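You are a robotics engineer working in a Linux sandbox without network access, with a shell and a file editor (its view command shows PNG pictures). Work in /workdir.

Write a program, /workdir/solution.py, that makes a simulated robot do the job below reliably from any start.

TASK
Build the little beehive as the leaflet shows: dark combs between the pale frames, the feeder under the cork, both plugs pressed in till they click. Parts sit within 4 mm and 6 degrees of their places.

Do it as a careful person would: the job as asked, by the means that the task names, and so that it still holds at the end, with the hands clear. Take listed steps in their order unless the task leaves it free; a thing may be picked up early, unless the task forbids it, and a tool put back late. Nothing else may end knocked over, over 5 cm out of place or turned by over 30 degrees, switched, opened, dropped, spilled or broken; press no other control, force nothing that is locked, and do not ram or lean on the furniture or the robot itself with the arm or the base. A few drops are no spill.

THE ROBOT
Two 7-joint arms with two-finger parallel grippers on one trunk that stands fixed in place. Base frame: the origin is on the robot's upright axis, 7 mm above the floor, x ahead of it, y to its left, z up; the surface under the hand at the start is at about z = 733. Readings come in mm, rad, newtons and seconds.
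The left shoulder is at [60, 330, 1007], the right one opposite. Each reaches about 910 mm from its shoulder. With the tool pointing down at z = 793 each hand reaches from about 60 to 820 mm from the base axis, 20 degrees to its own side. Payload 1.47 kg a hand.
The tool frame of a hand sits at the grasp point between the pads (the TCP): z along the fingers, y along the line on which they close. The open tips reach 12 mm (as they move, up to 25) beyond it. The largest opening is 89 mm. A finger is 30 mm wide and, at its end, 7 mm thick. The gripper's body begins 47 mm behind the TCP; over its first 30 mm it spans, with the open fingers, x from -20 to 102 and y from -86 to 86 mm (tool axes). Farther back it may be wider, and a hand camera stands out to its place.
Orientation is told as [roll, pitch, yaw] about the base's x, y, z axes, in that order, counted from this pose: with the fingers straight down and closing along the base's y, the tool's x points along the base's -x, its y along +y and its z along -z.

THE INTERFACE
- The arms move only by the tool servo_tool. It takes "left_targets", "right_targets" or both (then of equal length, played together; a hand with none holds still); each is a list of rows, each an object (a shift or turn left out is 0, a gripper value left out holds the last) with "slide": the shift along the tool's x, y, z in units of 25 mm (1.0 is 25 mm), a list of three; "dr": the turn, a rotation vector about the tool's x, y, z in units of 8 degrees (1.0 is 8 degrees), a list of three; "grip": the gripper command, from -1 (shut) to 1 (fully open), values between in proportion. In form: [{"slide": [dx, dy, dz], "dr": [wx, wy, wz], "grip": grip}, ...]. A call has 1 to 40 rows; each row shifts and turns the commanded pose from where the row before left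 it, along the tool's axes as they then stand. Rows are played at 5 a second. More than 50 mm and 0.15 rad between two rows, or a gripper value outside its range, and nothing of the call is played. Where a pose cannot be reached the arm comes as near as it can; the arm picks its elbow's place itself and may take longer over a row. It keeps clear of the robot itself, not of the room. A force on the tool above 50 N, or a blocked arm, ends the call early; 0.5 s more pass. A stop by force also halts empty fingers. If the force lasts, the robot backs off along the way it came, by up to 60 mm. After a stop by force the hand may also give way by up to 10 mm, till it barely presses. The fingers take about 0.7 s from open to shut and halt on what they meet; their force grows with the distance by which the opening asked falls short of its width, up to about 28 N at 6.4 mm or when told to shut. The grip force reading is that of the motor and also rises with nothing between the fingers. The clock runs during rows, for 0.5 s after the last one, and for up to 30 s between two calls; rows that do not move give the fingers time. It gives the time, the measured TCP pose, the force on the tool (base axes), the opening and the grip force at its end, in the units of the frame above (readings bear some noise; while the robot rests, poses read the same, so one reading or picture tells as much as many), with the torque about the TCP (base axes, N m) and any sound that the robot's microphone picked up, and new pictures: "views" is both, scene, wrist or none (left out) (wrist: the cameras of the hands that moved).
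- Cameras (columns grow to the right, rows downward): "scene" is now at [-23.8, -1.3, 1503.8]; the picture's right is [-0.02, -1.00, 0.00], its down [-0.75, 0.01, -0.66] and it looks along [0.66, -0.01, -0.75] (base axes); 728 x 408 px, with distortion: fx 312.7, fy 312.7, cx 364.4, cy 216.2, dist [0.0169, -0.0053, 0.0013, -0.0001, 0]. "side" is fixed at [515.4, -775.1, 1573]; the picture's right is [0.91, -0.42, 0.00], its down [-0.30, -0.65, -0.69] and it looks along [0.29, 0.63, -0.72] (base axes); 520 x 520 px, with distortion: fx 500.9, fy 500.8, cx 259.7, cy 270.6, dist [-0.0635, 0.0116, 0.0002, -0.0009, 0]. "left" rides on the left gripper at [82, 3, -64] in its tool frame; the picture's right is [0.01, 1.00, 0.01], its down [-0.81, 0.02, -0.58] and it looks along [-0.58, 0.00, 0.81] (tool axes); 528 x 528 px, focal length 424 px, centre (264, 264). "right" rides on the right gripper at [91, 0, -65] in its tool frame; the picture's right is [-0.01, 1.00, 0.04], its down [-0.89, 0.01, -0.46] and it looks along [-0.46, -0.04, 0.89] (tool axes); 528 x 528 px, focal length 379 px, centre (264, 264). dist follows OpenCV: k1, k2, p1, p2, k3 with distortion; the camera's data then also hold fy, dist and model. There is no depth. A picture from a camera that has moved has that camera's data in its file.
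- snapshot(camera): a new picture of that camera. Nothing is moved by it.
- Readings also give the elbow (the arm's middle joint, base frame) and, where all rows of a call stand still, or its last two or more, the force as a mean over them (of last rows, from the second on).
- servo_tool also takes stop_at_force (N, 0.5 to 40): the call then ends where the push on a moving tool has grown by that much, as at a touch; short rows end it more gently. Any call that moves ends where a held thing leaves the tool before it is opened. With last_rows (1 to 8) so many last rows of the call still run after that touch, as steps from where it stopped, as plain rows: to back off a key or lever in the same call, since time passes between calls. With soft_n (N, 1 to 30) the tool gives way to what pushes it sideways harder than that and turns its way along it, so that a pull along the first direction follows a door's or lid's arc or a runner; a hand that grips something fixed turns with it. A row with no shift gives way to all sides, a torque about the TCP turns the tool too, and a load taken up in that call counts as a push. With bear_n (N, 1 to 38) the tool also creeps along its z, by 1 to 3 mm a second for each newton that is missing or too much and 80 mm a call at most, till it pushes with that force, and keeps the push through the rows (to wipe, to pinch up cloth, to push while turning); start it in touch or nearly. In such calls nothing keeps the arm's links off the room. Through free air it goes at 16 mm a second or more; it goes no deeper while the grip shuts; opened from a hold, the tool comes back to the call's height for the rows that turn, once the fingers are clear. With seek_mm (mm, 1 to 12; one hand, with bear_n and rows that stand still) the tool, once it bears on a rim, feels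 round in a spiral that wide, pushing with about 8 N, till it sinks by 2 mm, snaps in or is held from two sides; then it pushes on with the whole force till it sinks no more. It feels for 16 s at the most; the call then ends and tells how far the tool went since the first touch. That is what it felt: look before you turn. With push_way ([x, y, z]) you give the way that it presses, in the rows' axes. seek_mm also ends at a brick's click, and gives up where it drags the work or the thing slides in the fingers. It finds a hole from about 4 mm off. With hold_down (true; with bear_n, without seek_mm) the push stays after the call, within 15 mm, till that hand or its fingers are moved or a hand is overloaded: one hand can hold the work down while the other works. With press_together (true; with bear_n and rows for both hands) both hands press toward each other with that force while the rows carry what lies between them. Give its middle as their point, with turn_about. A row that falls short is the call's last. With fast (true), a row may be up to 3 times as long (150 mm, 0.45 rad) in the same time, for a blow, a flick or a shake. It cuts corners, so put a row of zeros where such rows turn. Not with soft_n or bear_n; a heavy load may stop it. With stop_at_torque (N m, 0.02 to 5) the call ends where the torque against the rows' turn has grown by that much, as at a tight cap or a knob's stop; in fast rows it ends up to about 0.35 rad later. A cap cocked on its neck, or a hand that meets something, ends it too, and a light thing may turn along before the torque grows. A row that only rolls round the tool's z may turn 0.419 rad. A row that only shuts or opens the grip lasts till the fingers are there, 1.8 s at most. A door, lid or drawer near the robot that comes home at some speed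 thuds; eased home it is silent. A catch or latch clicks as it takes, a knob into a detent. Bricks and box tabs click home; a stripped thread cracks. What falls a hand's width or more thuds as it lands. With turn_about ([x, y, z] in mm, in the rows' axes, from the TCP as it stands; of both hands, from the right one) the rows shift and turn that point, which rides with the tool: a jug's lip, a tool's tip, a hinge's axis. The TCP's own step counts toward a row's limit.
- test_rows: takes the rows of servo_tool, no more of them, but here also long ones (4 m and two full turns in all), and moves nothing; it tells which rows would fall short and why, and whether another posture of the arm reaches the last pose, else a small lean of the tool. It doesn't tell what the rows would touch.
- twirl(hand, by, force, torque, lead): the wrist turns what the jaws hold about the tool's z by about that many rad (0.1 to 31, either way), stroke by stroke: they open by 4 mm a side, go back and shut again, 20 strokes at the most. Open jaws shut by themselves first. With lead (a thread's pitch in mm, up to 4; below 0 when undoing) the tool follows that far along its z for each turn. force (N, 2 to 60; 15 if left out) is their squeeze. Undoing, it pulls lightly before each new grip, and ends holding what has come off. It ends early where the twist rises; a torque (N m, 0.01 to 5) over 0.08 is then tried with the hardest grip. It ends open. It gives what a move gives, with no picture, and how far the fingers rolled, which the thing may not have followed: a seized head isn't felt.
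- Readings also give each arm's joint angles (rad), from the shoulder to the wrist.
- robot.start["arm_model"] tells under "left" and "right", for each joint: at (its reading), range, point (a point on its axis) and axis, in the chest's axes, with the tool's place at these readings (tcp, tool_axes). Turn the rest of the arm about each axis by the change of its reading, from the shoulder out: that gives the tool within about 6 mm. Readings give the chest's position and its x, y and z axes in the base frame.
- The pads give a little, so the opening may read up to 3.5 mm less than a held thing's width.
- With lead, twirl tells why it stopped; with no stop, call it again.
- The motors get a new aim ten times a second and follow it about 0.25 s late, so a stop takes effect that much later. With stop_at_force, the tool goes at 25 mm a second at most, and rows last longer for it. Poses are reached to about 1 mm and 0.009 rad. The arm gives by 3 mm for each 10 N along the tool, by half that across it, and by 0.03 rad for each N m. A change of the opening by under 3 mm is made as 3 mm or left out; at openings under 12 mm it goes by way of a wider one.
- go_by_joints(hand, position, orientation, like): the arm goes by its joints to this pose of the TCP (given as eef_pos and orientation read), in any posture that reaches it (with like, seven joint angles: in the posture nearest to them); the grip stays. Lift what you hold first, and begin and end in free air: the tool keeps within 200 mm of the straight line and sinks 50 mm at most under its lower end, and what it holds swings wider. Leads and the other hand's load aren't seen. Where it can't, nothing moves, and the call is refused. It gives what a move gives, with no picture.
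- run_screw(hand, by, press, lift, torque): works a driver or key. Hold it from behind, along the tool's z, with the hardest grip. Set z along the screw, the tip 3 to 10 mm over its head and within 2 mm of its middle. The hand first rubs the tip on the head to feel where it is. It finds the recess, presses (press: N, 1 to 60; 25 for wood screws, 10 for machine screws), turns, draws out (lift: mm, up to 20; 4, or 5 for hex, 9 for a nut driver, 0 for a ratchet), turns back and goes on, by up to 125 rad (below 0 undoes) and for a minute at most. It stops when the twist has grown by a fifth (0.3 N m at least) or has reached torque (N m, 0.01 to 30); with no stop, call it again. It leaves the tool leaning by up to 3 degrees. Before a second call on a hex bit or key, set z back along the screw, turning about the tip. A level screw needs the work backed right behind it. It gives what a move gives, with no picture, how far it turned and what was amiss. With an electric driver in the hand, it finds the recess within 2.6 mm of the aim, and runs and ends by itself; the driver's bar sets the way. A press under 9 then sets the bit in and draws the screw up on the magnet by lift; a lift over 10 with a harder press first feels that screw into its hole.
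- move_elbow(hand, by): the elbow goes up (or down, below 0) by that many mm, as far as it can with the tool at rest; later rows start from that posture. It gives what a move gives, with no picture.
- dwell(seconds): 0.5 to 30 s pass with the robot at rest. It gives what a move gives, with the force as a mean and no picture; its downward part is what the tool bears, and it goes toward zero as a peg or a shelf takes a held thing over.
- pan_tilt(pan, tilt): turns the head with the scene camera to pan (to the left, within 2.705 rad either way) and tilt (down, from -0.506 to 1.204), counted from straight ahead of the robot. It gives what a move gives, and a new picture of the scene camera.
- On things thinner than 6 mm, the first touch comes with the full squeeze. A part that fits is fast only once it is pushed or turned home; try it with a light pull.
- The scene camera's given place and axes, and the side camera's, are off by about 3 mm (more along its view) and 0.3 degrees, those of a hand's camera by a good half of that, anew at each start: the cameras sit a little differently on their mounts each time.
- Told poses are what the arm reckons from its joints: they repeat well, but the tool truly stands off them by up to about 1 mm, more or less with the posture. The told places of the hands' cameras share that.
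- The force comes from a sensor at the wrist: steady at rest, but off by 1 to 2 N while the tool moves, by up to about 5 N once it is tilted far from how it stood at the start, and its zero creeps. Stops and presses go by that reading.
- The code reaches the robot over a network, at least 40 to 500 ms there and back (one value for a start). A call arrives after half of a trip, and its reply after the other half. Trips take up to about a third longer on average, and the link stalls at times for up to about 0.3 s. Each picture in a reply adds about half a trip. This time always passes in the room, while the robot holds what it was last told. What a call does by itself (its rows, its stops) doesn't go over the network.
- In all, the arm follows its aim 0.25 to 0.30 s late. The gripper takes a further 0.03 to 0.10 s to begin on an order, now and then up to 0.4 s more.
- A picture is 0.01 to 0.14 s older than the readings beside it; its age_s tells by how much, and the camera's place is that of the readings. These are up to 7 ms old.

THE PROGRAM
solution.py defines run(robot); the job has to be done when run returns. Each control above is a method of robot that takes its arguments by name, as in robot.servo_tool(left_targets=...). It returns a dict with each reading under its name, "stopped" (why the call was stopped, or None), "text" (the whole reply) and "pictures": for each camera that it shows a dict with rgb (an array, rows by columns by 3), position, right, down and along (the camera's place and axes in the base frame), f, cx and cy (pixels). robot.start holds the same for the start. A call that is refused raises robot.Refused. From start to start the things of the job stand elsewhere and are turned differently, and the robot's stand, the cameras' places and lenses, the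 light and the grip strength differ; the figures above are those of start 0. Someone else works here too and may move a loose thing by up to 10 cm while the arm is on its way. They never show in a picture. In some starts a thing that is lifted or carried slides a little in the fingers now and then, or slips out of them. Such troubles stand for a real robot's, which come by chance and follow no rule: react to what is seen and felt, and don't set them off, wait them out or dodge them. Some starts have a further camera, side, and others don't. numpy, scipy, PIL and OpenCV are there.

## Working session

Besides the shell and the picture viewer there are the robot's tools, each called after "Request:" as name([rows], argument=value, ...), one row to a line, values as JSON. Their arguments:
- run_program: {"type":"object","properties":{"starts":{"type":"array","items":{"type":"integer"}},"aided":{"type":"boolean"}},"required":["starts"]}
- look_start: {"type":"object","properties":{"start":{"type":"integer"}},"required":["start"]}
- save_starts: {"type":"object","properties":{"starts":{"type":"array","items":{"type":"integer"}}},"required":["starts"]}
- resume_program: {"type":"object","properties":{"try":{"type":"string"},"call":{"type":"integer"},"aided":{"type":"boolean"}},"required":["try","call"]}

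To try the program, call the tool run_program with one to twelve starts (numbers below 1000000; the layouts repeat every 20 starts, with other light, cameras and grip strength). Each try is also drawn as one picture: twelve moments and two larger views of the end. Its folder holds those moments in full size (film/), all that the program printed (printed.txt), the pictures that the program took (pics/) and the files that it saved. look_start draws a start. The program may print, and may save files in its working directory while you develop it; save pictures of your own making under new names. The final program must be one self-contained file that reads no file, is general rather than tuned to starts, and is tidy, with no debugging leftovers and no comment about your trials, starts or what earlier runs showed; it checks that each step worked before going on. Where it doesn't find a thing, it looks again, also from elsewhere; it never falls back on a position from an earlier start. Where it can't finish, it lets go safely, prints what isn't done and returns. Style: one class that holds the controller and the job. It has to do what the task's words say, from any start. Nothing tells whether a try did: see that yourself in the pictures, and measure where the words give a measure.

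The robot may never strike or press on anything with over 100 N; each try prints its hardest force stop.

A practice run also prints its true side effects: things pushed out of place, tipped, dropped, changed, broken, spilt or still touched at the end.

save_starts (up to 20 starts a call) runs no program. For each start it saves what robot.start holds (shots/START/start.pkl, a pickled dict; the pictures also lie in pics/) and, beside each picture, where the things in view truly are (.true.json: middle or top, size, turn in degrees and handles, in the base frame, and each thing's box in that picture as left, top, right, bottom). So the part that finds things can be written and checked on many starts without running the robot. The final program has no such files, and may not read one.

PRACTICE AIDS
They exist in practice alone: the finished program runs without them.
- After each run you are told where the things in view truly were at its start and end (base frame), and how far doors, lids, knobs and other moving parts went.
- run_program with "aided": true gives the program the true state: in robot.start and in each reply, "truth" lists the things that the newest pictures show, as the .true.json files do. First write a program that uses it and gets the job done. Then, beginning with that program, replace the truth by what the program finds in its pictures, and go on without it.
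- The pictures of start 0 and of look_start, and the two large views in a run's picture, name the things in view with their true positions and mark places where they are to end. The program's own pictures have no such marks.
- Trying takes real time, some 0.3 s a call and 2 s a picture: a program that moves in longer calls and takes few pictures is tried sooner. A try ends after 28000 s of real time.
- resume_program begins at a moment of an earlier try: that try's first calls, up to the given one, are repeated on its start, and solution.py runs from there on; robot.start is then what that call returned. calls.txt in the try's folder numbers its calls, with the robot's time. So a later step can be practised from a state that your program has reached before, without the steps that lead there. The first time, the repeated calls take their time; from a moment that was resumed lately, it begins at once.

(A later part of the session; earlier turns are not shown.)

```bash
cd /workdir && cat src/50_builder.py src/55_seeing.py
```

```text
# ---------------------------------------------------------------- the controller and the job

class HiveBuilder:
    def __init__(self, robot):
        self.robot = robot
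        self.reading = robot.start
        self.arms = {hand: make_arm(robot.start["arm_model"][hand], np.array(robot.start["chest position"]))
                     for hand in HANDS}
        self.mounts = {hand: shift(88, 0, -65) @ turn(y=-0.55) @ turn(z=np.pi / 2) for hand in HANDS}
        self.mount_errors = {hand: np.eye(4) for hand in HANDS}
        self.aims = {hand: self.tool(hand) for hand in HANDS}
        self.table, self.scale = 740.0, 0.965
        self.parts = {}
        self.table_edge = None
        self.built = ["floor"]
        self.held = None
        self.busy = "right"
        self.clicked = False
        self.setbacks = 0
        self.balked = []
        self.random = np.random.default_rng(0)

    # ------------------------------------------------------------ readings

    def tool(self, hand):
        pose = shift(*self.reading[hand + "_eef_pos"])
        pose[:3, :3] = Rotation.from_euler("xyz", self.reading[hand + "_orientation"]).as_matrix()
        return pose @ TOOL_DOWN

    def joints(self, hand):
        return np.array(self.reading[hand + "_joint angles"])

    def gap(self, hand):
        return self.reading[hand + "_finger_gap"]

    def force(self, hand):
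        return np.array(self.reading[hand + "_ft_force"])

    def whim(self):
        """A random cost that grows with the setbacks of a step, so that a new go differs from the last."""
        return self.random.uniform(0, max(self.setbacks - 1, 0))

    # ------------------------------------------------------------ seeing

    def picture(self, hand):
        view = make_view(self.robot.snapshot(camera=hand)["pictures"][hand])
        view.hand, view.tool, view.pose = hand, self.tool(hand), view.stated @ self.mount_errors[hand]
        view.fingers = view.tool, finger_boxes(self.gap(hand)) + [[-1.5], [1.5]]
        self.mounts[hand] = inverse(view.tool) @ view.pose
        return view

    def sized(self, pose):
        """A pose with nominal lengths, brought to the kit's scale."""
        return shift(*(self.scale - 1) * pose[:3, 3]) @ pose

    def add_part(self, name, pose=None):
        kind = name.split()[0]
        self.parts[name] = SimpleNamespace(name=name, kind=kind, form=resized(SHAPES[kind], self.scale),
                                           pose=pose, lost=False, facing=0.0)
        return self.parts[name]

    def others(self, *parts):
        return [other for other in self.parts.values()
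                if other.pose is not None and not other.lost and not any(other is part for part in parts)]

    def solids(self, *skip):
        return [(other.pose, other.form.boxes) for other in self.others(*skip)]

    def match(self, part, views, guess, spread, pivot=None):
        """Fits a part's pose near a guess. The spread is in mm and degrees, along the pivot's axes."""
        if pivot is None:
            pivot = shift(*apply(guess, bounds(part.form.boxes).mean(axis=0)))
        ways = np.diag(np.multiply(spread, [1, 1, 1, DEG, DEG, DEG]))[np.flatnonzero(spread)]
        solids = self.solids(part)
        before, after = np.array([inverse(view.pose) @ pivot for view in views]), inverse(pivot) @ guess
        result = fit([(view, part.form, solids + [view.fingers]) for view in views],
                     lambda values: before @ twist(values @ ways) @ after, len(ways))
        result.pose = pivot @ twist(result.values @ ways) @ after
        result.merit = (result.quality - 0.3) * result.pieces
        return result

    def has_room(self, part, pose, skip=()):
        return all(separation(pose, part.form.boxes, other.pose, other.form.boxes)[0] > -4.5
                   for other in self.others(*self.company(part), *skip) if other.kind != "holder")

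    def edge_maps(self, views):
        return functools.cache(lambda height: fft.fft2(np.complex64(edge_map(views, self.table + height))))

    def candidates(self, part, views, maps, rest, count):
        """The poses, with their scores, at which a part resting in a certain way may lie."""
        if part.form.symmetry:
            yaws = np.arange(0, 360 / part.form.symmetry, 3) * DEG
        else:
            yaws = np.arange(0, 360, 360 if abs(rest[2, 2]) > 0.9 else 20) * DEG
        places = likely_places(maps, edges_from_above(part.form, rest), yaws)
        if self.table_edge is not None:
            feet = np.insert(places[:, :2], 2, self.table, axis=1)
            shown = np.mean([in_picture(view, project(view, apply(inverse(view.pose), feet))) for view in views], axis=0)
            merits = places[:, 3] * shown * (self.inland(feet) > 0)
            places = places[np.argsort(-merits)[:np.count_nonzero(merits)]]
        if part.kind in TINTS and len(places):
            x, y, z = apply(rest, 0.75 * bounds(part.form.boxes)[1] * Z)
            middles = places[:, :2] @ [1, 1j] + complex(x, y) * np.exp(1j * places[:, 2])
            middles = np.c_[middles.real, middles.imag, np.full(len(places), self.table + z)]
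            places = places[TINTS[part.kind](*colours_at(views, middles).T[1:])]
        found = []
        while len(places) and len(found) < count:
            x, y, yaw, score = places[0]
            places = places[(norm(places[:, :2] - [x, y]) > 14) | (np.abs(wrap(places[:, 2] - yaw)) > 0.2)]
            pose = flat(x, y, self.table, yaw) @ rest
            if self.has_room(part, pose):
                found.append((pose, score))
        return found

    def find(self, part, views, maps):
        """The best match of an upright part anywhere on the table."""
        return max((self.match(part, views, pose, (3, 3, 1, 0, 0, 2 * bool(part.form.symmetry)))
                    for pose, _ in self.candidates(part, views, maps, np.eye(4), 4)),
                   key=lambda result: result.quality, default=None)

    def calibrate_on_fingers(self, views):
        """Corrects where each camera sits on its hand by where it sees the fingers."""
        for hand in HANDS:
            own = [view for view in views if view.hand == hand]
            result = fit([(view, finger_marks(), []) for view in own],
                         lambda values: [inverse(view.stated @ shift(*3 * values)) @ view.tool for view in own], 3)
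            self.mount_errors[hand] = shift(*3 * result.values * is_sure(result))
            for view in own:
                view.pose = view.stated @ self.mount_errors[hand]

    def calibrate(self, views):
        """Fits the cameras' mounts, the table's height and the kit's scale together with the parts' places."""
        parts = self.others()

        def state(values):
            errors = {hand: self.mount_errors[hand] @ twist(six * [3, 3, 4, 0.004, 0.004, 0.004])
                      for hand, six in zip(HANDS, values[2:14].reshape(2, 6))}
            table = self.table + 5 * values[0]
            poses = [flat(*part.pose[:2, 3] + 3 * change[:2], table, yaw_of(part.pose) + change[2] * DEG)
                     for part, change in zip(parts, values[14:].reshape(-1, 3))]
            return table, self.scale + 0.01 * values[1], errors, poses

        def place(values):
            _, scale, errors, poses = state(values)
            cameras = np.array([inverse(view.stated @ errors[view.hand]) for view in views])
            return np.vstack([cameras @ np.array([view.tool for view in views])]
                             + [cameras @ pose @ np.diag([scale, scale, scale, 1]) for pose in poses])

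        sights = [(view, finger_marks(), []) for view in views]
        sights += [(view, SHAPES[part.kind], self.solids(part) + [view.fingers]) for part in parts for view in views]
        result = fit(sights, place, 14 + 3 * len(parts), (9, 6, 4, 3, 3))
        self.table, self.scale, self.mount_errors, poses = state(result.values)
        for part, pose in zip(parts, poses):
            self.add_part(part.name, pose)
        for view in views:
            view.pose = view.stated @ self.mount_errors[view.hand]

    def find_table(self, views):
        """A first measure of the table's height and the kit's scale, from the roof."""
        found = []
        for self.table, self.scale in itertools.product(range(716, 770, 12), (0.92, 0.965, 1.01)):
            roof = self.add_part("roof")
            for pose, score in self.candidates(roof, views, self.edge_maps(views), np.eye(4), 1):
                found.append((score, self.scale, pose))
        _, scale, pose = max(found, key=lambda item: item[0])
        cameras = np.array([inverse(view.pose) @ pose for view in views])
        spread = np.array([3, 3, 5, 1.5 * DEG])
        values = fit([(view, SHAPES["roof"], [view.fingers]) for view in views], lambda values: cameras
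                     @ flat(*values[:4] * spread) @ np.diag([scale + 0.02 * values[4]] * 3 + [1]), 5).values
        self.table, self.scale = pose[2, 3] + values[2] * spread[2], scale + 0.02 * values[4]

    def map_table(self, views):
        """Finds the table's outline by its colour, the wall along its left edge, and the white leaflet."""
        points = np.insert(GRID[::2, ::2], 2, self.table, axis=2)
        colours = colours_at(views, points.reshape(-1, 3)).reshape(points.shape)
        near = np.min([distance(points, part.pose, bounds(part.form.boxes)[None]) for part in self.others()], axis=0)
        usual = np.nanmedian(colours[(near > 20) & (near < 100)], axis=0)
        colours[near < 8] = usual
        alike = np.uint8(norm((colours - usual)[..., 1:]) < 0.4 * norm(usual[1:]))
        patches, _ = cv2.findContours(cv2.morphologyEx(alike, cv2.MORPH_OPEN, np.ones((5, 5))),
                                      cv2.RETR_EXTERNAL, cv2.CHAIN_APPROX_NONE)
        corners = cv2.convexHull(max(patches, key=cv2.contourArea))[:, 0]
        self.table_edge = np.float32(points[corners[:, 1], corners[:, 0], :2])
        rack = self.parts["rack"].pose
        leftward = rack @ turn(z=np.pi * (rack[1, 0] < 0))
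        self.add_part("wall", leftward @ shift(np.max((self.table_edge - rack[:2, 3]) @ leftward[:2, 0])))

        whiteness = colours[..., 0] - norm(colours[..., 1:]) - usual[0] + norm(usual[1:])
        whiteness = np.clip(np.nan_to_num(whiteness, nan=1.0), 0.3, 0.8)
        inland = self.inland(points) > 90
        around = np.insert(GRID[:162:2, :162:2] - GRID[80, 80], 2, 0, axis=2)
        found = []
        for yaw in np.arange(-24, 25, 2) * DEG:
            x, y, _ = np.moveaxis(apply(turn(z=-yaw), around), -1, 0)
            weights = np.where(np.abs(y) < 206, np.sign(x), -1) * (np.abs(x - 20) < 60) * (np.abs(y) < 290)
            scores = np.where(inland, cv2.filter2D(whiteness, -1, weights), -np.inf)
            found.append((scores.max(), flat(*points.reshape(-1, 3)[scores.argmax()], yaw) @ turn(y=-60 * DEG)))
        self.add_part("leaflet", max(found, key=lambda item: item[0])[1]).form = SHAPES["leaflet"]

    def inland(self, points):
        """How far points lie inside the table's outline."""
        normals = (np.roll(self.table_edge, -1, axis=0) - self.table_edge)[:, ::-1] * [1, -1]
        normals *= np.sign(np.sum(normals * (self.table_edge.mean(axis=0) - self.table_edge)))
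        return np.min((points[..., :2] @ normals.T - np.sum(normals * self.table_edge, axis=1)) / norm(normals), axis=-1)

    def turn_about(self, part, views):
        """Turns a nearly symmetric part half round if all views so far favour that."""
        results = [self.match(part, views, part.pose @ turn(z=yaw), (1, 1, 0, 0, 0, 0.3)) for yaw in (0, np.pi)]
        lead = part.facing + results[0].merit - results[1].merit
        part.facing = abs(lead)
        self.shift_part(part, results[int(lead < 0)].pose)

    def find_teeth(self, slide, views):
        """Turns the pose of the nearly square slide so that its teeth lie along its lower edge."""
        middle = shift(z=SLIDE_TOP / 2 * self.scale)
        poses = [slide.pose @ middle @ turn(y=quarter * np.pi / 2) @ inverse(middle) for quarter in range(4)]
        scores = np.array([0.02 * pose[2, 2] for pose in poses])
        for (index, pose), view in itertools.product(enumerate(poses), views):
            face = 3 * np.sign(apply(inverse(pose), view.pose[:3, 3])[1])
            points = apply(pose, self.scale * np.array([(x, face, z) for z in (6, 9, 18, 21) for x in range(-15, 16)]))
            if unhidden(view.pose[:3, 3], points, self.solids(slide)).all():
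                light = colours_at([view], points)[:, 0].reshape(2, -1)
                striped, plain = np.abs(light[:, 2:] - light[:, :-2]).mean(axis=1)
                scores[index] += np.nan_to_num(striped - plain)
        slide.pose = self.measure(slide, views, poses[scores.argmax()]).pose

    def find_lie(self, plug, views):
        """The best match among all the ways in which a plug may lie about where it was sighted."""
        middle = bounds(plug.form.boxes).mean(axis=0)
        axes = [turn(z=yaw * DEG) @ turn(y=tilt * DEG) @ shift(*-middle)
                for tilt, step in ((0, 360), (35, 60), (80, 30), (140, 60), (180, 360)) for yaw in range(0, 360, step)]
        poses = [plug.pose] + [shift(*apply(plug.pose, middle)) @ axis for axis in axes]
        for spread, count in ((5, 4), (3, 1)):
            results = [self.match(plug, views, pose, (spread,) * 3 + (1.5 * spread,) * 3) for pose in poses]
            poses = [result.pose for result in sorted(results, key=lambda result: -result.merit)[:count]]
        return poses[0]

    def sort_frames(self, views):
        """Names what hangs in the rack by the colour of its top bar."""
        seats = [self.parts["rack"].pose @ self.sized(seat) for seat in RACK_SEATS]
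        spots = self.scale * np.array([(x, y, FRAME_TOP) for x in (-3, 3) for y in (-52, -49, -25, 25, 49, 52)])
        light, red, _ = np.transpose([np.nanmean(colours_at(views, apply(seat, spots)), axis=0) for seat in seats])
        paleness = np.where(red == red.min(), np.inf, light - red)
        for index, name in zip(np.argsort(paleness), ("dark 1", "dark 2", "dark 3", "pale 1", "pale 2", "feeder")):
            self.add_part(name, seats[index])

    def take_stock(self, views):
        """Finds everything on the table in the views. Gives the name of a thing that it misses, if any."""
        self.parts, self.table_edge = {}, None
        self.calibrate_on_fingers(views)
        self.find_table(views)
        for names, least in ((("roof", "crown", "floor", "body", "full_rack"), 0.27), (("slide", "plug", "cork"), 0.36)):
            maps = self.edge_maps(views)
            for name in names:
                result = self.find(self.add_part(name), views, maps)
                if result is None or result.quality < least:
                    return name
                self.parts[name].pose = result.pose
            if "full_rack" in names:
                self.calibrate(views)
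                self.add_part("rack", self.parts.pop("full_rack").pose)
                self.sort_frames(views)
        slide = self.parts["slide"].pose
        self.add_part("holder", flat(*slide[:2, 3], self.table, yaw_of(slide)))
        for name in SIDED:
            self.turn_about(self.parts[name], views)
        self.map_table(views)
        return None

    def survey(self):
        views = []
        for hand in HANDS:
            side = 1 if hand == "left" else -1
            for x, y, z, heading, lean in SURVEY:
                tool = shift(x, side * y, z) @ pointing(side * heading * DEG, lean * DEG)
                self.travel(hand, postures(self.arms[hand], tool)[0][0])
                views.append(self.picture(hand))
        return views

    def look(self, points, span, count):
        """Takes pictures of some points from `count` directions, from about `span` away."""
        hand = min(HANDS, key=lambda hand: norm(points.mean(axis=0) - self.arms[hand].shoulder) - 120 * (hand == self.busy))
        solids = self.solids()
        options, views = [], []
        for heading, lean, far in itertools.product(range(0, 360, 30), (0, 20, 45, 62), (1, 1.25, 1.6)):
            tool = pointing(heading * DEG, lean * DEG)
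            tool[:3, 3] = points.mean(axis=0) - apply(tool @ self.mounts[hand], [0, -0.06 * span * far, span * far])
            joints, costs = postures(self.arms[hand], tool)
            if len(joints) and self.clearance(hand, joints[0], WIDEST)[0] > 35:
                camera = tool @ self.mounts[hand]
                cost = costs[0] + 3 * far - 4 * unhidden(camera[:3, 3], points, solids).mean() + self.whim()
                options.append(SimpleNamespace(joints=joints[0], along=camera[:3, 2], cost=cost))
        while options and len(views) < count:
            options.sort(key=lambda option: option.cost + 0.3 * norm(option.joints - self.joints(hand))
                         + sum(8 * max(option.along @ view.pose[:3, 2] - 0.65, 0) for view in views))
            with contextlib.suppress(LookupError):
                self.travel(hand, options.pop(0).joints)
                if self.gap(hand) < WIDEST - 9:
                    self.set_gap(hand, WIDEST)
                views.append(self.picture(hand))
        if not views:
            raise RuntimeError("no camera could be brought to look")
        return views

    def look_at(self, part, count=2):
        """Takes pictures of a part's top, or of its foot if the top is covered."""
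        eye = part.pose[:3, 3] + 600 * Z
        points = apply(part.pose, edges_from(part.form, apply(inverse(part.pose), eye))[:, :3])
        points = points[(points[:, 2] > points[:, 2].max() - 30) | (tilt_of(part.pose) > 0.2)]
        if part.kind == "body" and unhidden(eye, points, self.solids(part)).mean() < 0.1:
            return self.look(apply(part.pose, corners_of(part.form.boxes) * [1.02, 1.02, 0.1]), 450, 3)
        return self.look(points, 150 + 0.5 * norm(np.ptp(points, axis=0)), count)

    def company(self, part):
        """What moves as one with a part."""
        return [self.parts[name] for name in self.built] if part.name in self.built else [part]

    def shift_part(self, part, pose):
        change = pose @ inverse(part.pose)
        for other in self.company(part):
            other.pose = change @ other.pose

    def at_rest(self, part, pose, within=3.7):
        """The upright pose on the table, in the rack or at its seat's height that a part's pose comes near; or None."""
        levels = [self.table]
        if part.name in STEPS:
            levels.append(self.seat(part)[2, 3])
        if part.kind in FRAMES:
            levels.append(self.table + RACK_SEATS[0][2, 3] * self.scale)
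        corners = corners_of(part.form.boxes)
        for level in levels:
            rest = flat(*apply(pose, corners.max(axis=0) * Z)[:2], level, yaw_of(pose))
            if np.abs(apply(pose - rest, corners)[:, 2]).max() < within and tilt_of(pose) < 0.1 + 0.1 * (part.kind in PLUGS):
                return rest
        return None

    def measure(self, part, views, guess, spread=3.0):
        """Fits a part near a guess: upright and at rest, unless the views plainly show it otherwise."""
        tilt, yaw = (2, spread / 2) if part.form.symmetry else (6, 6 * (abs(guess[2, 2]) < 0.8))
        free = self.match(part, views, guess, (spread, spread, 4, tilt, tilt, yaw))
        rests = [self.at_rest(part, pose, 9) for pose in (guess, free.pose)]
        best = max((self.match(part, views, rest, (spread, spread, 0, 0, 0, yaw)) for rest in rests if rest is not None),
                   key=lambda result: result.quality, default=free)
        loose = part.name not in self.built and (part.kind in PLUGS or self.at_rest(part, free.pose) is None)
        return free if loose and free.quality > best.quality + 0.08 else best

    def track(self, part, views, weakest):
        """Corrects a part's pose if the views show it about there."""
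        fallen = part.kind in PLUGS and self.at_rest(part, part.pose) is None
        result = self.measure(part, views, self.find_lie(part, views) if fallen else part.pose)
        if not is_sure(result, weakest) or result.pieces < 60:
            return False
        if part.name in self.built and self.at_rest(part, result.pose) is None:
            return False
        self.shift_part(part, result.pose)
        return True

    def sightings(self, part, views):
        """The matches of a part in any pose, anywhere in the views, the best first."""
        rests, maps = [shift(z=(part.name in self.built) * (part.pose[2, 3] - self.table))], self.edge_maps(views)
        if part.kind in PLUGS:
            tops = [apply(self.parts[name].pose, top * self.scale * Z)[2] - self.table
                    for name, top in (("floor", FLOOR_TOP), ("crown", CROWN_TOP), ("roof", ROOF_TOP))]
            rests = [shift(z=top) @ rest for top in [0] + tops for rest in rests_of(part)]
        poses = [pose for rest in rests for pose, _ in self.candidates(part, views, maps, rest, 3)]
        if part.kind not in PLUGS:
            edges = edges_in_space(views, self.table + np.arange(-4, 250, 1.5))
            edges = edges[(edges[:, 2] > self.table + 3) & (self.inland(edges) > -20)]
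            for solid in self.solids(*self.company(part)):
                edges = edges[distance(edges[:, :3], *solid) > 3.5]
            poses += poses_on_edges(edges, part.form)[:10]
        results = [self.measure(part, views, pose) for pose in poses]
        return sorted((result for result in results if is_sure(result, 0.28)), key=lambda result: -result.merit)

    def search(self, part, views):
        """Looks for a part in some views, and then closely at what may be it. Tells whether it was there."""
        knocked = [other for other in self.others(part) if part.kind in FRAMES and other.kind in FRAMES
                   and other.name not in self.built and not self.track(other, views, 0.3)]
        before = part.pose, part.lost
        for result in [result for result in self.sightings(part, views) if self.has_room(part, result.pose, knocked)
                       and all(norm(apply(other.pose - result.pose, 70 * Z)) > 20 for other in knocked)][:2]:
            self.shift_part(part, result.pose)
            part.lost = False
            close = self.look_at(part, 4)
            if part.kind == "slide":
                self.find_teeth(part, close)
            if self.track(part, close, 0.3):
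                part.facing = 0.0
                return True
            self.shift_part(part, before[0])
            part.lost = before[1]
        return False

    def locate(self, part):
        """Measures where a part lies, and searches for it if it has gone from where it was."""
        views = [] if part.lost else self.look_at(part, 2 + bool(self.setbacks))
        if views and self.track(part, views, 0.33):
            for other in self.others(part):
                if other.name in STEPS and other.name not in self.built and apart(other.pose, part.pose)[0] < 70:
                    self.track(other, views, 0.33)
        else:
            last = part.pose[:2, 3].copy()
            places = sorted(itertools.product((400, 750), (-380, 0, 380)), key=lambda place: norm(place - last))
            if not any(self.search(part, self.look(np.array([[*place, self.table + 40]]), 380, 6))
                       for place in [last] + places):
                raise RuntimeError(f"the {part.name} was not found")
        if part.kind in SIDED and part.facing < 25:
            sides = apply(part.pose, corners_of(part.form.boxes) * [0, 1.1, 0] + 15 * Z)
            self.turn_about(part, self.look(sides, 300, 5))
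```

```bash
cd /workdir && cat src/60_moving.py src/65_planning.py
```

```text
    # ------------------------------------------------------------ keeping clear

    def gripper(self, hand, gap):
        return gripper_boxes(gap, self.mounts[hand][:3, 3])

    def room(self, poses, boxes, skip=()):
        """For each pose of a solid, how far it stays from the things on the table, up to 50 mm."""
        room = np.full(len(poses), 50.0)
        for other in self.others(*skip):
            near = separation(poses, bounds(boxes)[None], other.pose, bounds(other.form.boxes)[None]) < room
            if near.any():
                room[near] = np.minimum(room[near], separation(poses[near], boxes, other.pose, other.form.boxes))
        return room

    def clearance(self, hand, joints, gap, skip=(), load=None):
        """For rows of joint angles, how far the arm, its gripper and its load stay from everything."""
        tools, balls = forward(self.arms[hand], joints)
        skip = (*skip, load.part) if load else skip
        fixed = np.array([[(170, -2000, 0), (2000, 2000, self.table)], [(-200, -230, 0), (125, 230, 1700)]])
        solids = [(other.pose, bounds(other.form.boxes)[None]) for other in self.others(*skip)]
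        solids.append((np.eye(4), np.array([fixed[0], [(-200, -110, 0), (100, 110, 1700)]])))
        rooms = [np.min(distance(balls, *solid) - ARM_BALLS, axis=1) for solid in solids]
        moving = [(tools, self.gripper(hand, gap))]
        for poses, boxes in moving + ([(tools @ load.pose, load.part.form.boxes)] if load else []):
            rooms += [self.room(poses, boxes, skip), separation(poses, boxes, np.eye(4), fixed)]
        return np.min(rooms, axis=0)

    def routes(self, hand, goal):
        """Yields ways through joint space to a posture that keep clear, the shortest first."""
        arm, start = self.arms[hand], self.joints(hand)

        def raised(joints):
            tool = forward(arm, joints)[0][0]
            inward = (arm.shoulder - tool[:3, 3])[:2]
            found = [[], [joints - [0, 0.2, 0, 0, 0, 0.2, 0]]]
            for back, up in ((0, 70), (20, 140), (60, 110), (120, 170), (60, 240)):
                options, costs = postures(arm, shift(*inward * back / norm(inward), up) @ tool)
                if len(options):
                    found.append([options[np.argmin(norm(options - joints) + 0.2 * costs)]])
            return found

        def keeps_clear(stops, margin):
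            path = np.vstack([np.linspace(a, b, 3 + int(np.abs(b - a).max() / 0.035)) for a, b in zip(stops, stops[1:])])
            places = forward(arm, path)[0][:, :3, 3]
            room = self.clearance(hand, path, self.gap(hand), load=self.held)
            needed = [min(room[end] - 2, 0.6 * room[end]) + 0.1 * norm(places - places[end]) for end in (0, -1)]
            return np.all(room >= np.minimum(np.min(needed, axis=0), margin))

        ways = []
        for first, last in itertools.product(raised(start), raised(goal)):
            middle = (([start] + first)[-1] + (last + [goal])[0]) / 2
            ways.append(np.array([start, *first, *last, goal]))
            for swing, share in itertools.product((0, -0.7, 0.7), (0.5, 1)):
                folded = np.r_[middle[0] + swing, 0.1, 0, 1.55, 0, 1.45, middle[6]]
                ways.append(np.array([start, *first, middle + share * (folded - middle), *last, goal]))
        ways.sort(key=lambda stops: np.sum(norm(np.diff(stops, axis=0) * [1.5, 2, 1, 1, 0.7, 0.7, 0.3]) + 0.15))
        return ([stop for pair in zip(stops, stops[1:]) for stop in legs(arm, *pair)]
                for margin in (28, 12) for stops in ways if keeps_clear(stops, margin))

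    def low_path(self, goal):
        """Tool poses that carry the held part to a posture steadily and no higher than needed; or None."""
        held = self.held
        arm, joints = self.arms[held.hand], self.joints(held.hand)
        start, (middle, end) = self.aims[held.hand], forward(arm, [(joints + goal) / 2, goal])[0]
        halfway = between(start, end, 0.5)
        if apart(halfway, middle)[1] > np.pi / 2:
            halfway[:2, :3] *= -1
        moving = ((np.eye(4), self.gripper(held.hand, held.width)), (held.pose, bounds(held.part.form.boxes)[None]))
        levels, found = min(start[2, 3], end[2, 3]) + np.arange(0, 330, 15), []
        for bow in (0, 1, 2):
            via = shift(*bow * (middle - halfway)[:2, 3]) @ halfway
            path = np.array([start, *steps_between(start, via, 26), *steps_between(via, end, 26)])
            ladder = np.repeat([path], len(levels), axis=0)
            ladder[..., 2, 3] = levels[:, None]
            tight = False
            for pose, boxes in moving:
                tight |= self.room(ladder.reshape(-1, 4, 4) @ pose, boxes, [held.part]).reshape(len(levels), -1) < 22
                tight |= lowest(ladder @ pose, boxes) < self.table + 22
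            heights = np.max(np.where(tight, levels[:, None] + 15, levels[0]), axis=0)
            heights[[0, -1]] = path[[0, -1], 2, 3]
            order = np.arange(len(path))
            path[:, 2, 3] = np.max(heights - 18 * np.abs(order - order[:, None]), axis=1)
            path = [*steps_between(start, path[0], 20), *path[1:], *steps_between(path[-1], end, 20)]
            angles = follow(arm, joints, path)
            if (np.all(np.abs(angles - arm.limits.mean(axis=1)) < np.ptp(arm.limits, axis=1) / 2 - 0.08)
                    and np.abs(np.diff(angles, axis=0)).max() < 0.3
                    and np.abs(forward(arm, angles)[0] - path).max() < 2
                    and self.clearance(held.hand, angles, held.width, load=held).min() > 3):
                found.append((np.sum(heights - levels[0] + 100), path))
        return min(found, key=lambda item: item[0], default=(0, None))[1]

    def stance(self, hand, tool, gap, away, skip=(), margin=3.0):
        """The posture from which a hand comes straight to a pose from `away` off it, with its cost; or None."""
        if tool[2, 2] > 0.2 or lowest(tool, self.gripper(hand, gap)) < self.table + margin:
            return None
        low, costs = postures(self.arms[hand], tool)
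        high, high_costs = postures(self.arms[hand], shift(*away) @ tool) if len(low) else ((), ())
        if not len(high):
            return None
        totals = (costs[:, None] + high_costs) / 2 + np.sum((low[:, None] - high)[..., ::2] ** 2, axis=2)
        i, j = np.unravel_index(totals.argmin(), totals.shape)
        room = np.min(self.clearance(hand, [low[i], high[j]], gap, skip) - [0, 12])
        if room < margin:
            return None
        palm = self.room(tool[None], self.gripper(hand, gap)[len(finger_boxes(gap)):], skip)[0]
        return SimpleNamespace(joints=high[j], cost=totals[i, j] + 3 / (1 + room - margin) + 8 / (4 + palm - margin))

    # ------------------------------------------------------------ moving

    def note(self, reply, hand, aim):
        """Takes in the reply to a move, after which the hand is told to be at `aim`."""
        self.reading = reply
        self.aims[hand] = self.tool(hand) if reply["stopped"] or aim is None else aim
        self.clicked |= any(sound in str(reply.get("heard")) for sound in ("snap", "click"))
        if self.held and self.gap(hand) < 0.55 * self.held.width:
            held, self.held = self.held, None
            held.part.pose, held.part.lost = self.tool(hand) @ held.pose, True
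            raise RuntimeError(f"the {held.part.name} slipped out of the fingers")
        return reply["stopped"]

    def servo(self, hand, rows, aim, **options):
        return self.note(self.robot.servo_tool(**{hand + "_targets": rows}, **options), hand, aim)

    def sweep(self, hand, poses, **options):
        """Moves the tool through poses, one a row. Gives why it stopped early, if it did."""
        changes = inverse([self.aims[hand], *poses[:-1]]) @ poses
        rows = [dict(slide=(change[:3, 3] / 25).tolist(), dr=(rotvec(change) / (8 * DEG)).tolist())
                for change in changes]
        for first in range(0, len(rows), 40):
            stopped = self.servo(hand, rows[first:first + 40], poses[:first + 40][-1], **options)
            if stopped:
                return stopped
        return None

    def glide(self, hand, target, step=20.0, **options):
        """Moves the tool on a straight line, by `step` mm a row."""
        return self.sweep(hand, steps_between(self.aims[hand], target, step), **options)

    def reach(self, hand, target, step=20.0, **options):
        """Glides through free air and makes up for what the arm sags or falls short."""
        before = self.force(hand)
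        for _ in range(2):
            stopped = self.glide(hand, target, step, **options)
            length, angle = apart(self.tool(hand), target)
            if stopped and length > 2.5:
                self.balked.append(target)
                raise RuntimeError("the hand met something on its way")
            if stopped or length < 1.4 and angle < 0.009 or norm(self.force(hand) - before) > 2.5:
                return
            self.aims[hand] = self.tool(hand)
        if length > 4 or angle > 0.03:
            raise RuntimeError("the arm fell short of its aim")

    def bear(self, hand, force):
        """Presses straight down, giving way to all sides. The aim then lies deeper by what the arm gives."""
        stopped = self.servo(hand, [{}] * 12, None, bear_n=force, soft_n=2, push_way=(-self.aims[hand][2, :3]).tolist())
        if not stopped:
            self.aims[hand] = shift(z=-GIVE * force) @ self.aims[hand]

    def set_gap(self, hand, gap):
        grip = float(np.clip(2 * gap / WIDEST - 1, -1, 1))
        self.servo(hand, [dict(grip=grip)] * 2, self.aims[hand])

    def go(self, hand, joints):
        """Moves an arm by its joints. Tells whether it took about the posture that was asked."""
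        tool = forward(self.arms[hand], joints)[0][0]
        angles = Rotation.from_matrix((tool @ TOOL_DOWN)[:3, :3]).as_euler("xyz")
        reply = self.robot.go_by_joints(hand=hand, position=tool[:3, 3].tolist(), orientation=angles.tolist(),
                                        like=joints.tolist())
        if self.note(reply, hand, tool):
            raise RuntimeError("the arm was stopped on its way")
        return np.abs(self.joints(hand) - joints).max() < 0.5

    def travel(self, hand, goal, gap=None):
        """Takes an arm to a posture, after parking the other one."""
        if self.busy not in (None, hand):
            self.park(self.busy)
        self.busy = hand
        if gap is not None:
            self.set_gap(hand, gap)
        for attempt in range(7):
            stops = next(itertools.islice(self.routes(hand, goal), attempt * (attempt + 1) // 2, None), None)
            with contextlib.suppress(self.robot.Refused):
                if stops and all(self.go(hand, joints) for joints in stops[:-1]):
                    self.go(hand, goal)
                    return
        raise LookupError("the arm found no free way")

    def park(self, hand):
        side = 1 if hand == "left" else -1
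        self.travel(hand, postures(self.arms[hand], shift(215, side * 520, 1130) @ pointing(side * 10 * DEG))[0][0])
        self.busy = None

    # ------------------------------------------------------------ choosing grips and places

    def seat(self, part):
        base, place = STEPS[part.name]
        return self.parts[base].pose @ self.sized(place)

    def grips(self, part):
        grips = grips_for(part.kind, self.scale)
        if tilt_of(part.pose) > 0.4:
            grips += grips_for_fallen(part.kind, self.scale)
        return [(hand, grip) for grip in grips for hand in HANDS if self.fits(part, hand, grip)]

    def fits(self, part, hand, grip):
        """Whether a hand can come to a grip and shut without meeting the part elsewhere."""
        boxes = np.vstack([self.gripper(hand, grip.opening), finger_boxes(min(grip.width + 5, grip.opening))])
        return separation(grip.tool, boxes, np.eye(4), part.form.boxes)[0] > 0

    def lead(self, part, grip, tool):
        """The straight way by which a hand comes to a grip, and leaves it."""
        way = way_out(grip, tool)
        return way * (RISE[part.kind] if way[2] > 0.5 else 50)

    def picks(self, part, pose, grips):
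        """The ways to take a part from a pose, the best first."""
        picks = []
        for hand, grip in grips:
            tool = pose @ grip.tool
            if stance := self.stance(hand, tool, grip.opening, self.lead(part, grip, tool), [part], 0.0):
                balks = sum(np.all(np.less(apart(tool, other), (3.5, 0.3))) for other in self.balked)
                picks.append(SimpleNamespace(hand=hand, grip=grip, joints=stance.joints,
                                             cost=stance.cost + grip.cost + 3 * balks + self.whim()))
        return sorted(picks, key=lambda pick: pick.cost)

    def hang_height(self, part, tool, width):
        """How far over its seat a frame is let go, since only the fingers' thin ends fit beside it."""
        return (part.kind in FRAMES) * (FRAME_TOP * self.scale - apply(tool, [0, 0, tip_of(width) - 8.5])[2])

    def put(self, part, hand, grip, goal, joints=None):
        """The best way to set a part on a goal, in any of the turns in which it looks the same; or None."""
        stances, away = [], goal[:3, :3] @ [0, -30 * (part.kind == "slide"), 0] + [0, 0, RISE[part.kind]]
        goal = shift(z=grip.final * self.hang_height(part, grip.tool, grip.width)) @ goal
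        for yaw in like_turns(part):
            tool = goal @ turn(z=yaw) @ grip.tool
            stance = self.stance(hand, tool, grip.width, away, [part], -2.5)
            if stance and (grip.final or self.stance(hand, tool, grip.width, -56 * tool[:3, 2], [part], -2.5)):
                stance.cost += 0 if joints is None else 0.25 * norm(stance.joints - joints)
                stances.append(SimpleNamespace(yaw=yaw, **vars(stance)))
        return min(stances, key=lambda stance: stance.cost, default=None)

    def free_places(self, part, poses, margin):
        """Those of some poses in which a part lies on the table, clear of all else."""
        box = bounds(part.form.boxes)
        corners = np.insert(corners_of(part.form.boxes), 3, 1, axis=1)
        poses = poses[self.inland(corners @ poses.transpose(0, 2, 1)).min(axis=1) > 25]
        return poses[self.room(poses, box[None], [part]) > margin]

    def spots(self, part, rest):
        """Free places on the table for a part resting in a certain way, near to it and to its seat."""
        spots = np.array([flat(x, y, self.table, yaw * DEG) @ rest for x in range(340, 720, 30)
                          for y in range(-540, 541, 45) for yaw in range(0, 360, 30)])
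        spots = self.free_places(part, spots, 35)
        detours = sum(norm(spots[:, :2, 3] - pose[:2, 3]) for pose in (part.pose, self.seat(part)))
        return spots[np.argsort(detours + self.random.uniform(0, 400, len(spots)))[:120]]

    def clears_table(self, part, rest, hand, grip):
        """Whether a part resting in a certain way can be held with a grip."""
        tools = rest @ np.array([turn(z=yaw) for yaw in like_turns(part)]) @ grip.tool
        return lowest(tools, self.gripper(hand, grip.width)).max() > -2

    def plan(self, part):
        """How to take a part, and where to set it down for a new grip if it can't go straight to its seat."""
        grips, seat = self.grips(part), self.seat(part)
        picks = self.picks(part, part.pose, grips)
        direct = [(pick.cost + pick.grip.cost + put.cost, (pick, None))
                  for pick in [pick for pick in picks if pick.grip.final][:30]
                  if (put := self.put(part, pick.hand, pick.grip, seat, pick.joints))]
        cost, choice = min(direct, key=lambda item: item[0], default=(np.inf, (None, None)))
        if not picks or cost < picks[0].cost + 5:
            return choice
        finals = sorted(((put.cost + 2 * grip.cost, hand, grip) for hand, grip in grips
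                         if grip.final and grip.cost < 2 and (put := self.put(part, hand, grip, seat))),
                        key=lambda item: item[0])[:6]
        upright, *lying = rests_of(part)
        for rest in [upright] + lying:
            if rest is not upright:
                finals = [(0, *way) for way in grips if cost == np.inf
                          and self.clears_table(part, rest, *way) and self.clears_table(part, upright, *way)]
            able = [pick for pick in picks if finals and self.clears_table(part, rest, pick.hand, pick.grip)]
            for pick, spot in itertools.product(able[:8], self.spots(part, rest)):
                put = pick.cost + 5 < cost and self.put(part, pick.hand, pick.grip, spot, pick.joints)
                if put and pick.cost + put.cost + 5 < cost:
                    onward = [again.cost + last for last, *way in finals for again in self.picks(part, spot, [way])]
                    total = pick.cost + put.cost + min(onward, default=np.inf) + 4
                    if total < cost:
                        cost, choice = total, (pick, spot)
        return choice

    def picks_behind(self, part, point, way):
        """The ways to set the shut fingers behind a point of a part's side, the best first."""
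        backs = np.array([shift(*-far * way @ part.pose[:3, :3]) for far in range(0, 60, 3)])
        grips = []
        for depth, cost in ((12, 0), (2.5, 5)):
            for touch in touches(part.pose, point, depth):
                clear = np.flatnonzero(separation(backs @ touch.tool, finger_boxes(0), np.eye(4), part.form.boxes) > 0.2)
                if len(clear) > 1:
                    touch.tool, touch.cost = backs[clear[1]] @ touch.tool, touch.cost + cost
                    grips += [(hand, touch) for hand in HANDS if self.fits(part, hand, touch)]
        return self.picks(part, part.pose, grips)

    def pushes(self, part):
        """Yields the ways to push a part over the table: the pick behind it, the hand's shift and the part's goal."""
        least = min(8, self.room(part.pose[None], part.form.boxes, [part])[0] - 1.5)
        for point, way in sides_of(part):
            picks = self.picks_behind(part, point, way)[:12]
            for angle in range(-60, 61, 20) if picks else ():
                step = 10 * apply(turn(z=angle * DEG), way)
                poses = pushed(part, point, way, step)
                moves = np.array([shift(*k * step) for k in range(len(poses))]) @ part.pose
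                ends = set(np.flatnonzero(np.cumprod(self.room(poses, part.form.boxes, [part]) > least))[:2:-4])
                for pick in picks if ends else ():
                    free = np.cumprod(self.room(moves @ pick.grip.tool, self.gripper(pick.hand, 0), [part]) > 1)
                    for k in [k for k in ends if free[k] and self.picks(part, moves[k], [(pick.hand, pick.grip)])]:
                        ends.remove(k)
                        yield pick, k * step, poses[k]

    def awkwardness(self, part, pose):
        """How hard it is to take a part from a pose, or how far that lies from reach and room."""
        box = bounds(part.form.boxes)
        middle = apply(pose, box.mean(axis=0))
        stretch = min(norm((middle - arm.shoulder)[:2]) for arm in self.arms.values())
        room = min(separation(pose, box[None], other, bounds(boxes)[None])[0] for other, boxes in self.solids(part))
        costs = [pick.cost for pick in self.picks(part, pose, self.grips(part))]
        return (20 * np.mean(sorted(costs + [12] * 3)[:3]) + max(abs(stretch - 520), 120) + max(50 - room, 0)
                + 3 * max(170 - self.inland(middle), 0))

    def way_to_site(self):
        """Poses through which the floor can slide to where both hands work at ease; none if it lies there."""
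        floor = self.parts["floor"]
        box = bounds(floor.form.boxes)[None]

        def unease(poses):
            middles = (poses @ self.sized(STEPS["body"][1]))[:, :2, 3]
            stretch = np.max([norm(middles - arm.shoulder[:2]) for arm in self.arms.values()], axis=0)
            crowding = 50 - self.room(poses, box + [[0, 0, 0], [0, 0, 150]], [floor])
            brink = np.maximum(430 - middles[:, 0], 0) + 0.5 * np.maximum(210 - self.inland(middles), 0)
            return (np.maximum(stretch - 530, 0) + brink + crowding ** 2 / 15
                    + 0.1 * norm(poses[:, :2, 3] - floor.pose[:2, 3]))

        here = unease(floor.pose[None])[0]
        sites = np.array([flat(x, y, self.table, yaw_of(floor.pose))
                          for x in range(360, 660, 15) for y in range(-150, 151, 15)])
        sites = self.free_places(floor, sites, 10)
        least = min(10, self.room(floor.pose[None], box, [floor])[0] - 0.5)
        for cost, site in sorted(zip(unease(sites), sites), key=lambda item: item[0]):
            if cost > here - 45:
                break
            middle = between(floor.pose, site, 0.5)
            for far, angle in [(0, 0), *itertools.product((30, 60), np.arange(8) * np.pi / 4)]:
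                stops = [floor.pose, shift(far * np.cos(angle), far * np.sin(angle)) @ middle, site]
                path = [between(a, b, share) for a, b in zip(stops, stops[1:]) for share in np.linspace(0, 1, 12)]
                if self.room(np.array(path), box, [floor]).min() > least:
                    return stops[1:]
        return []
```

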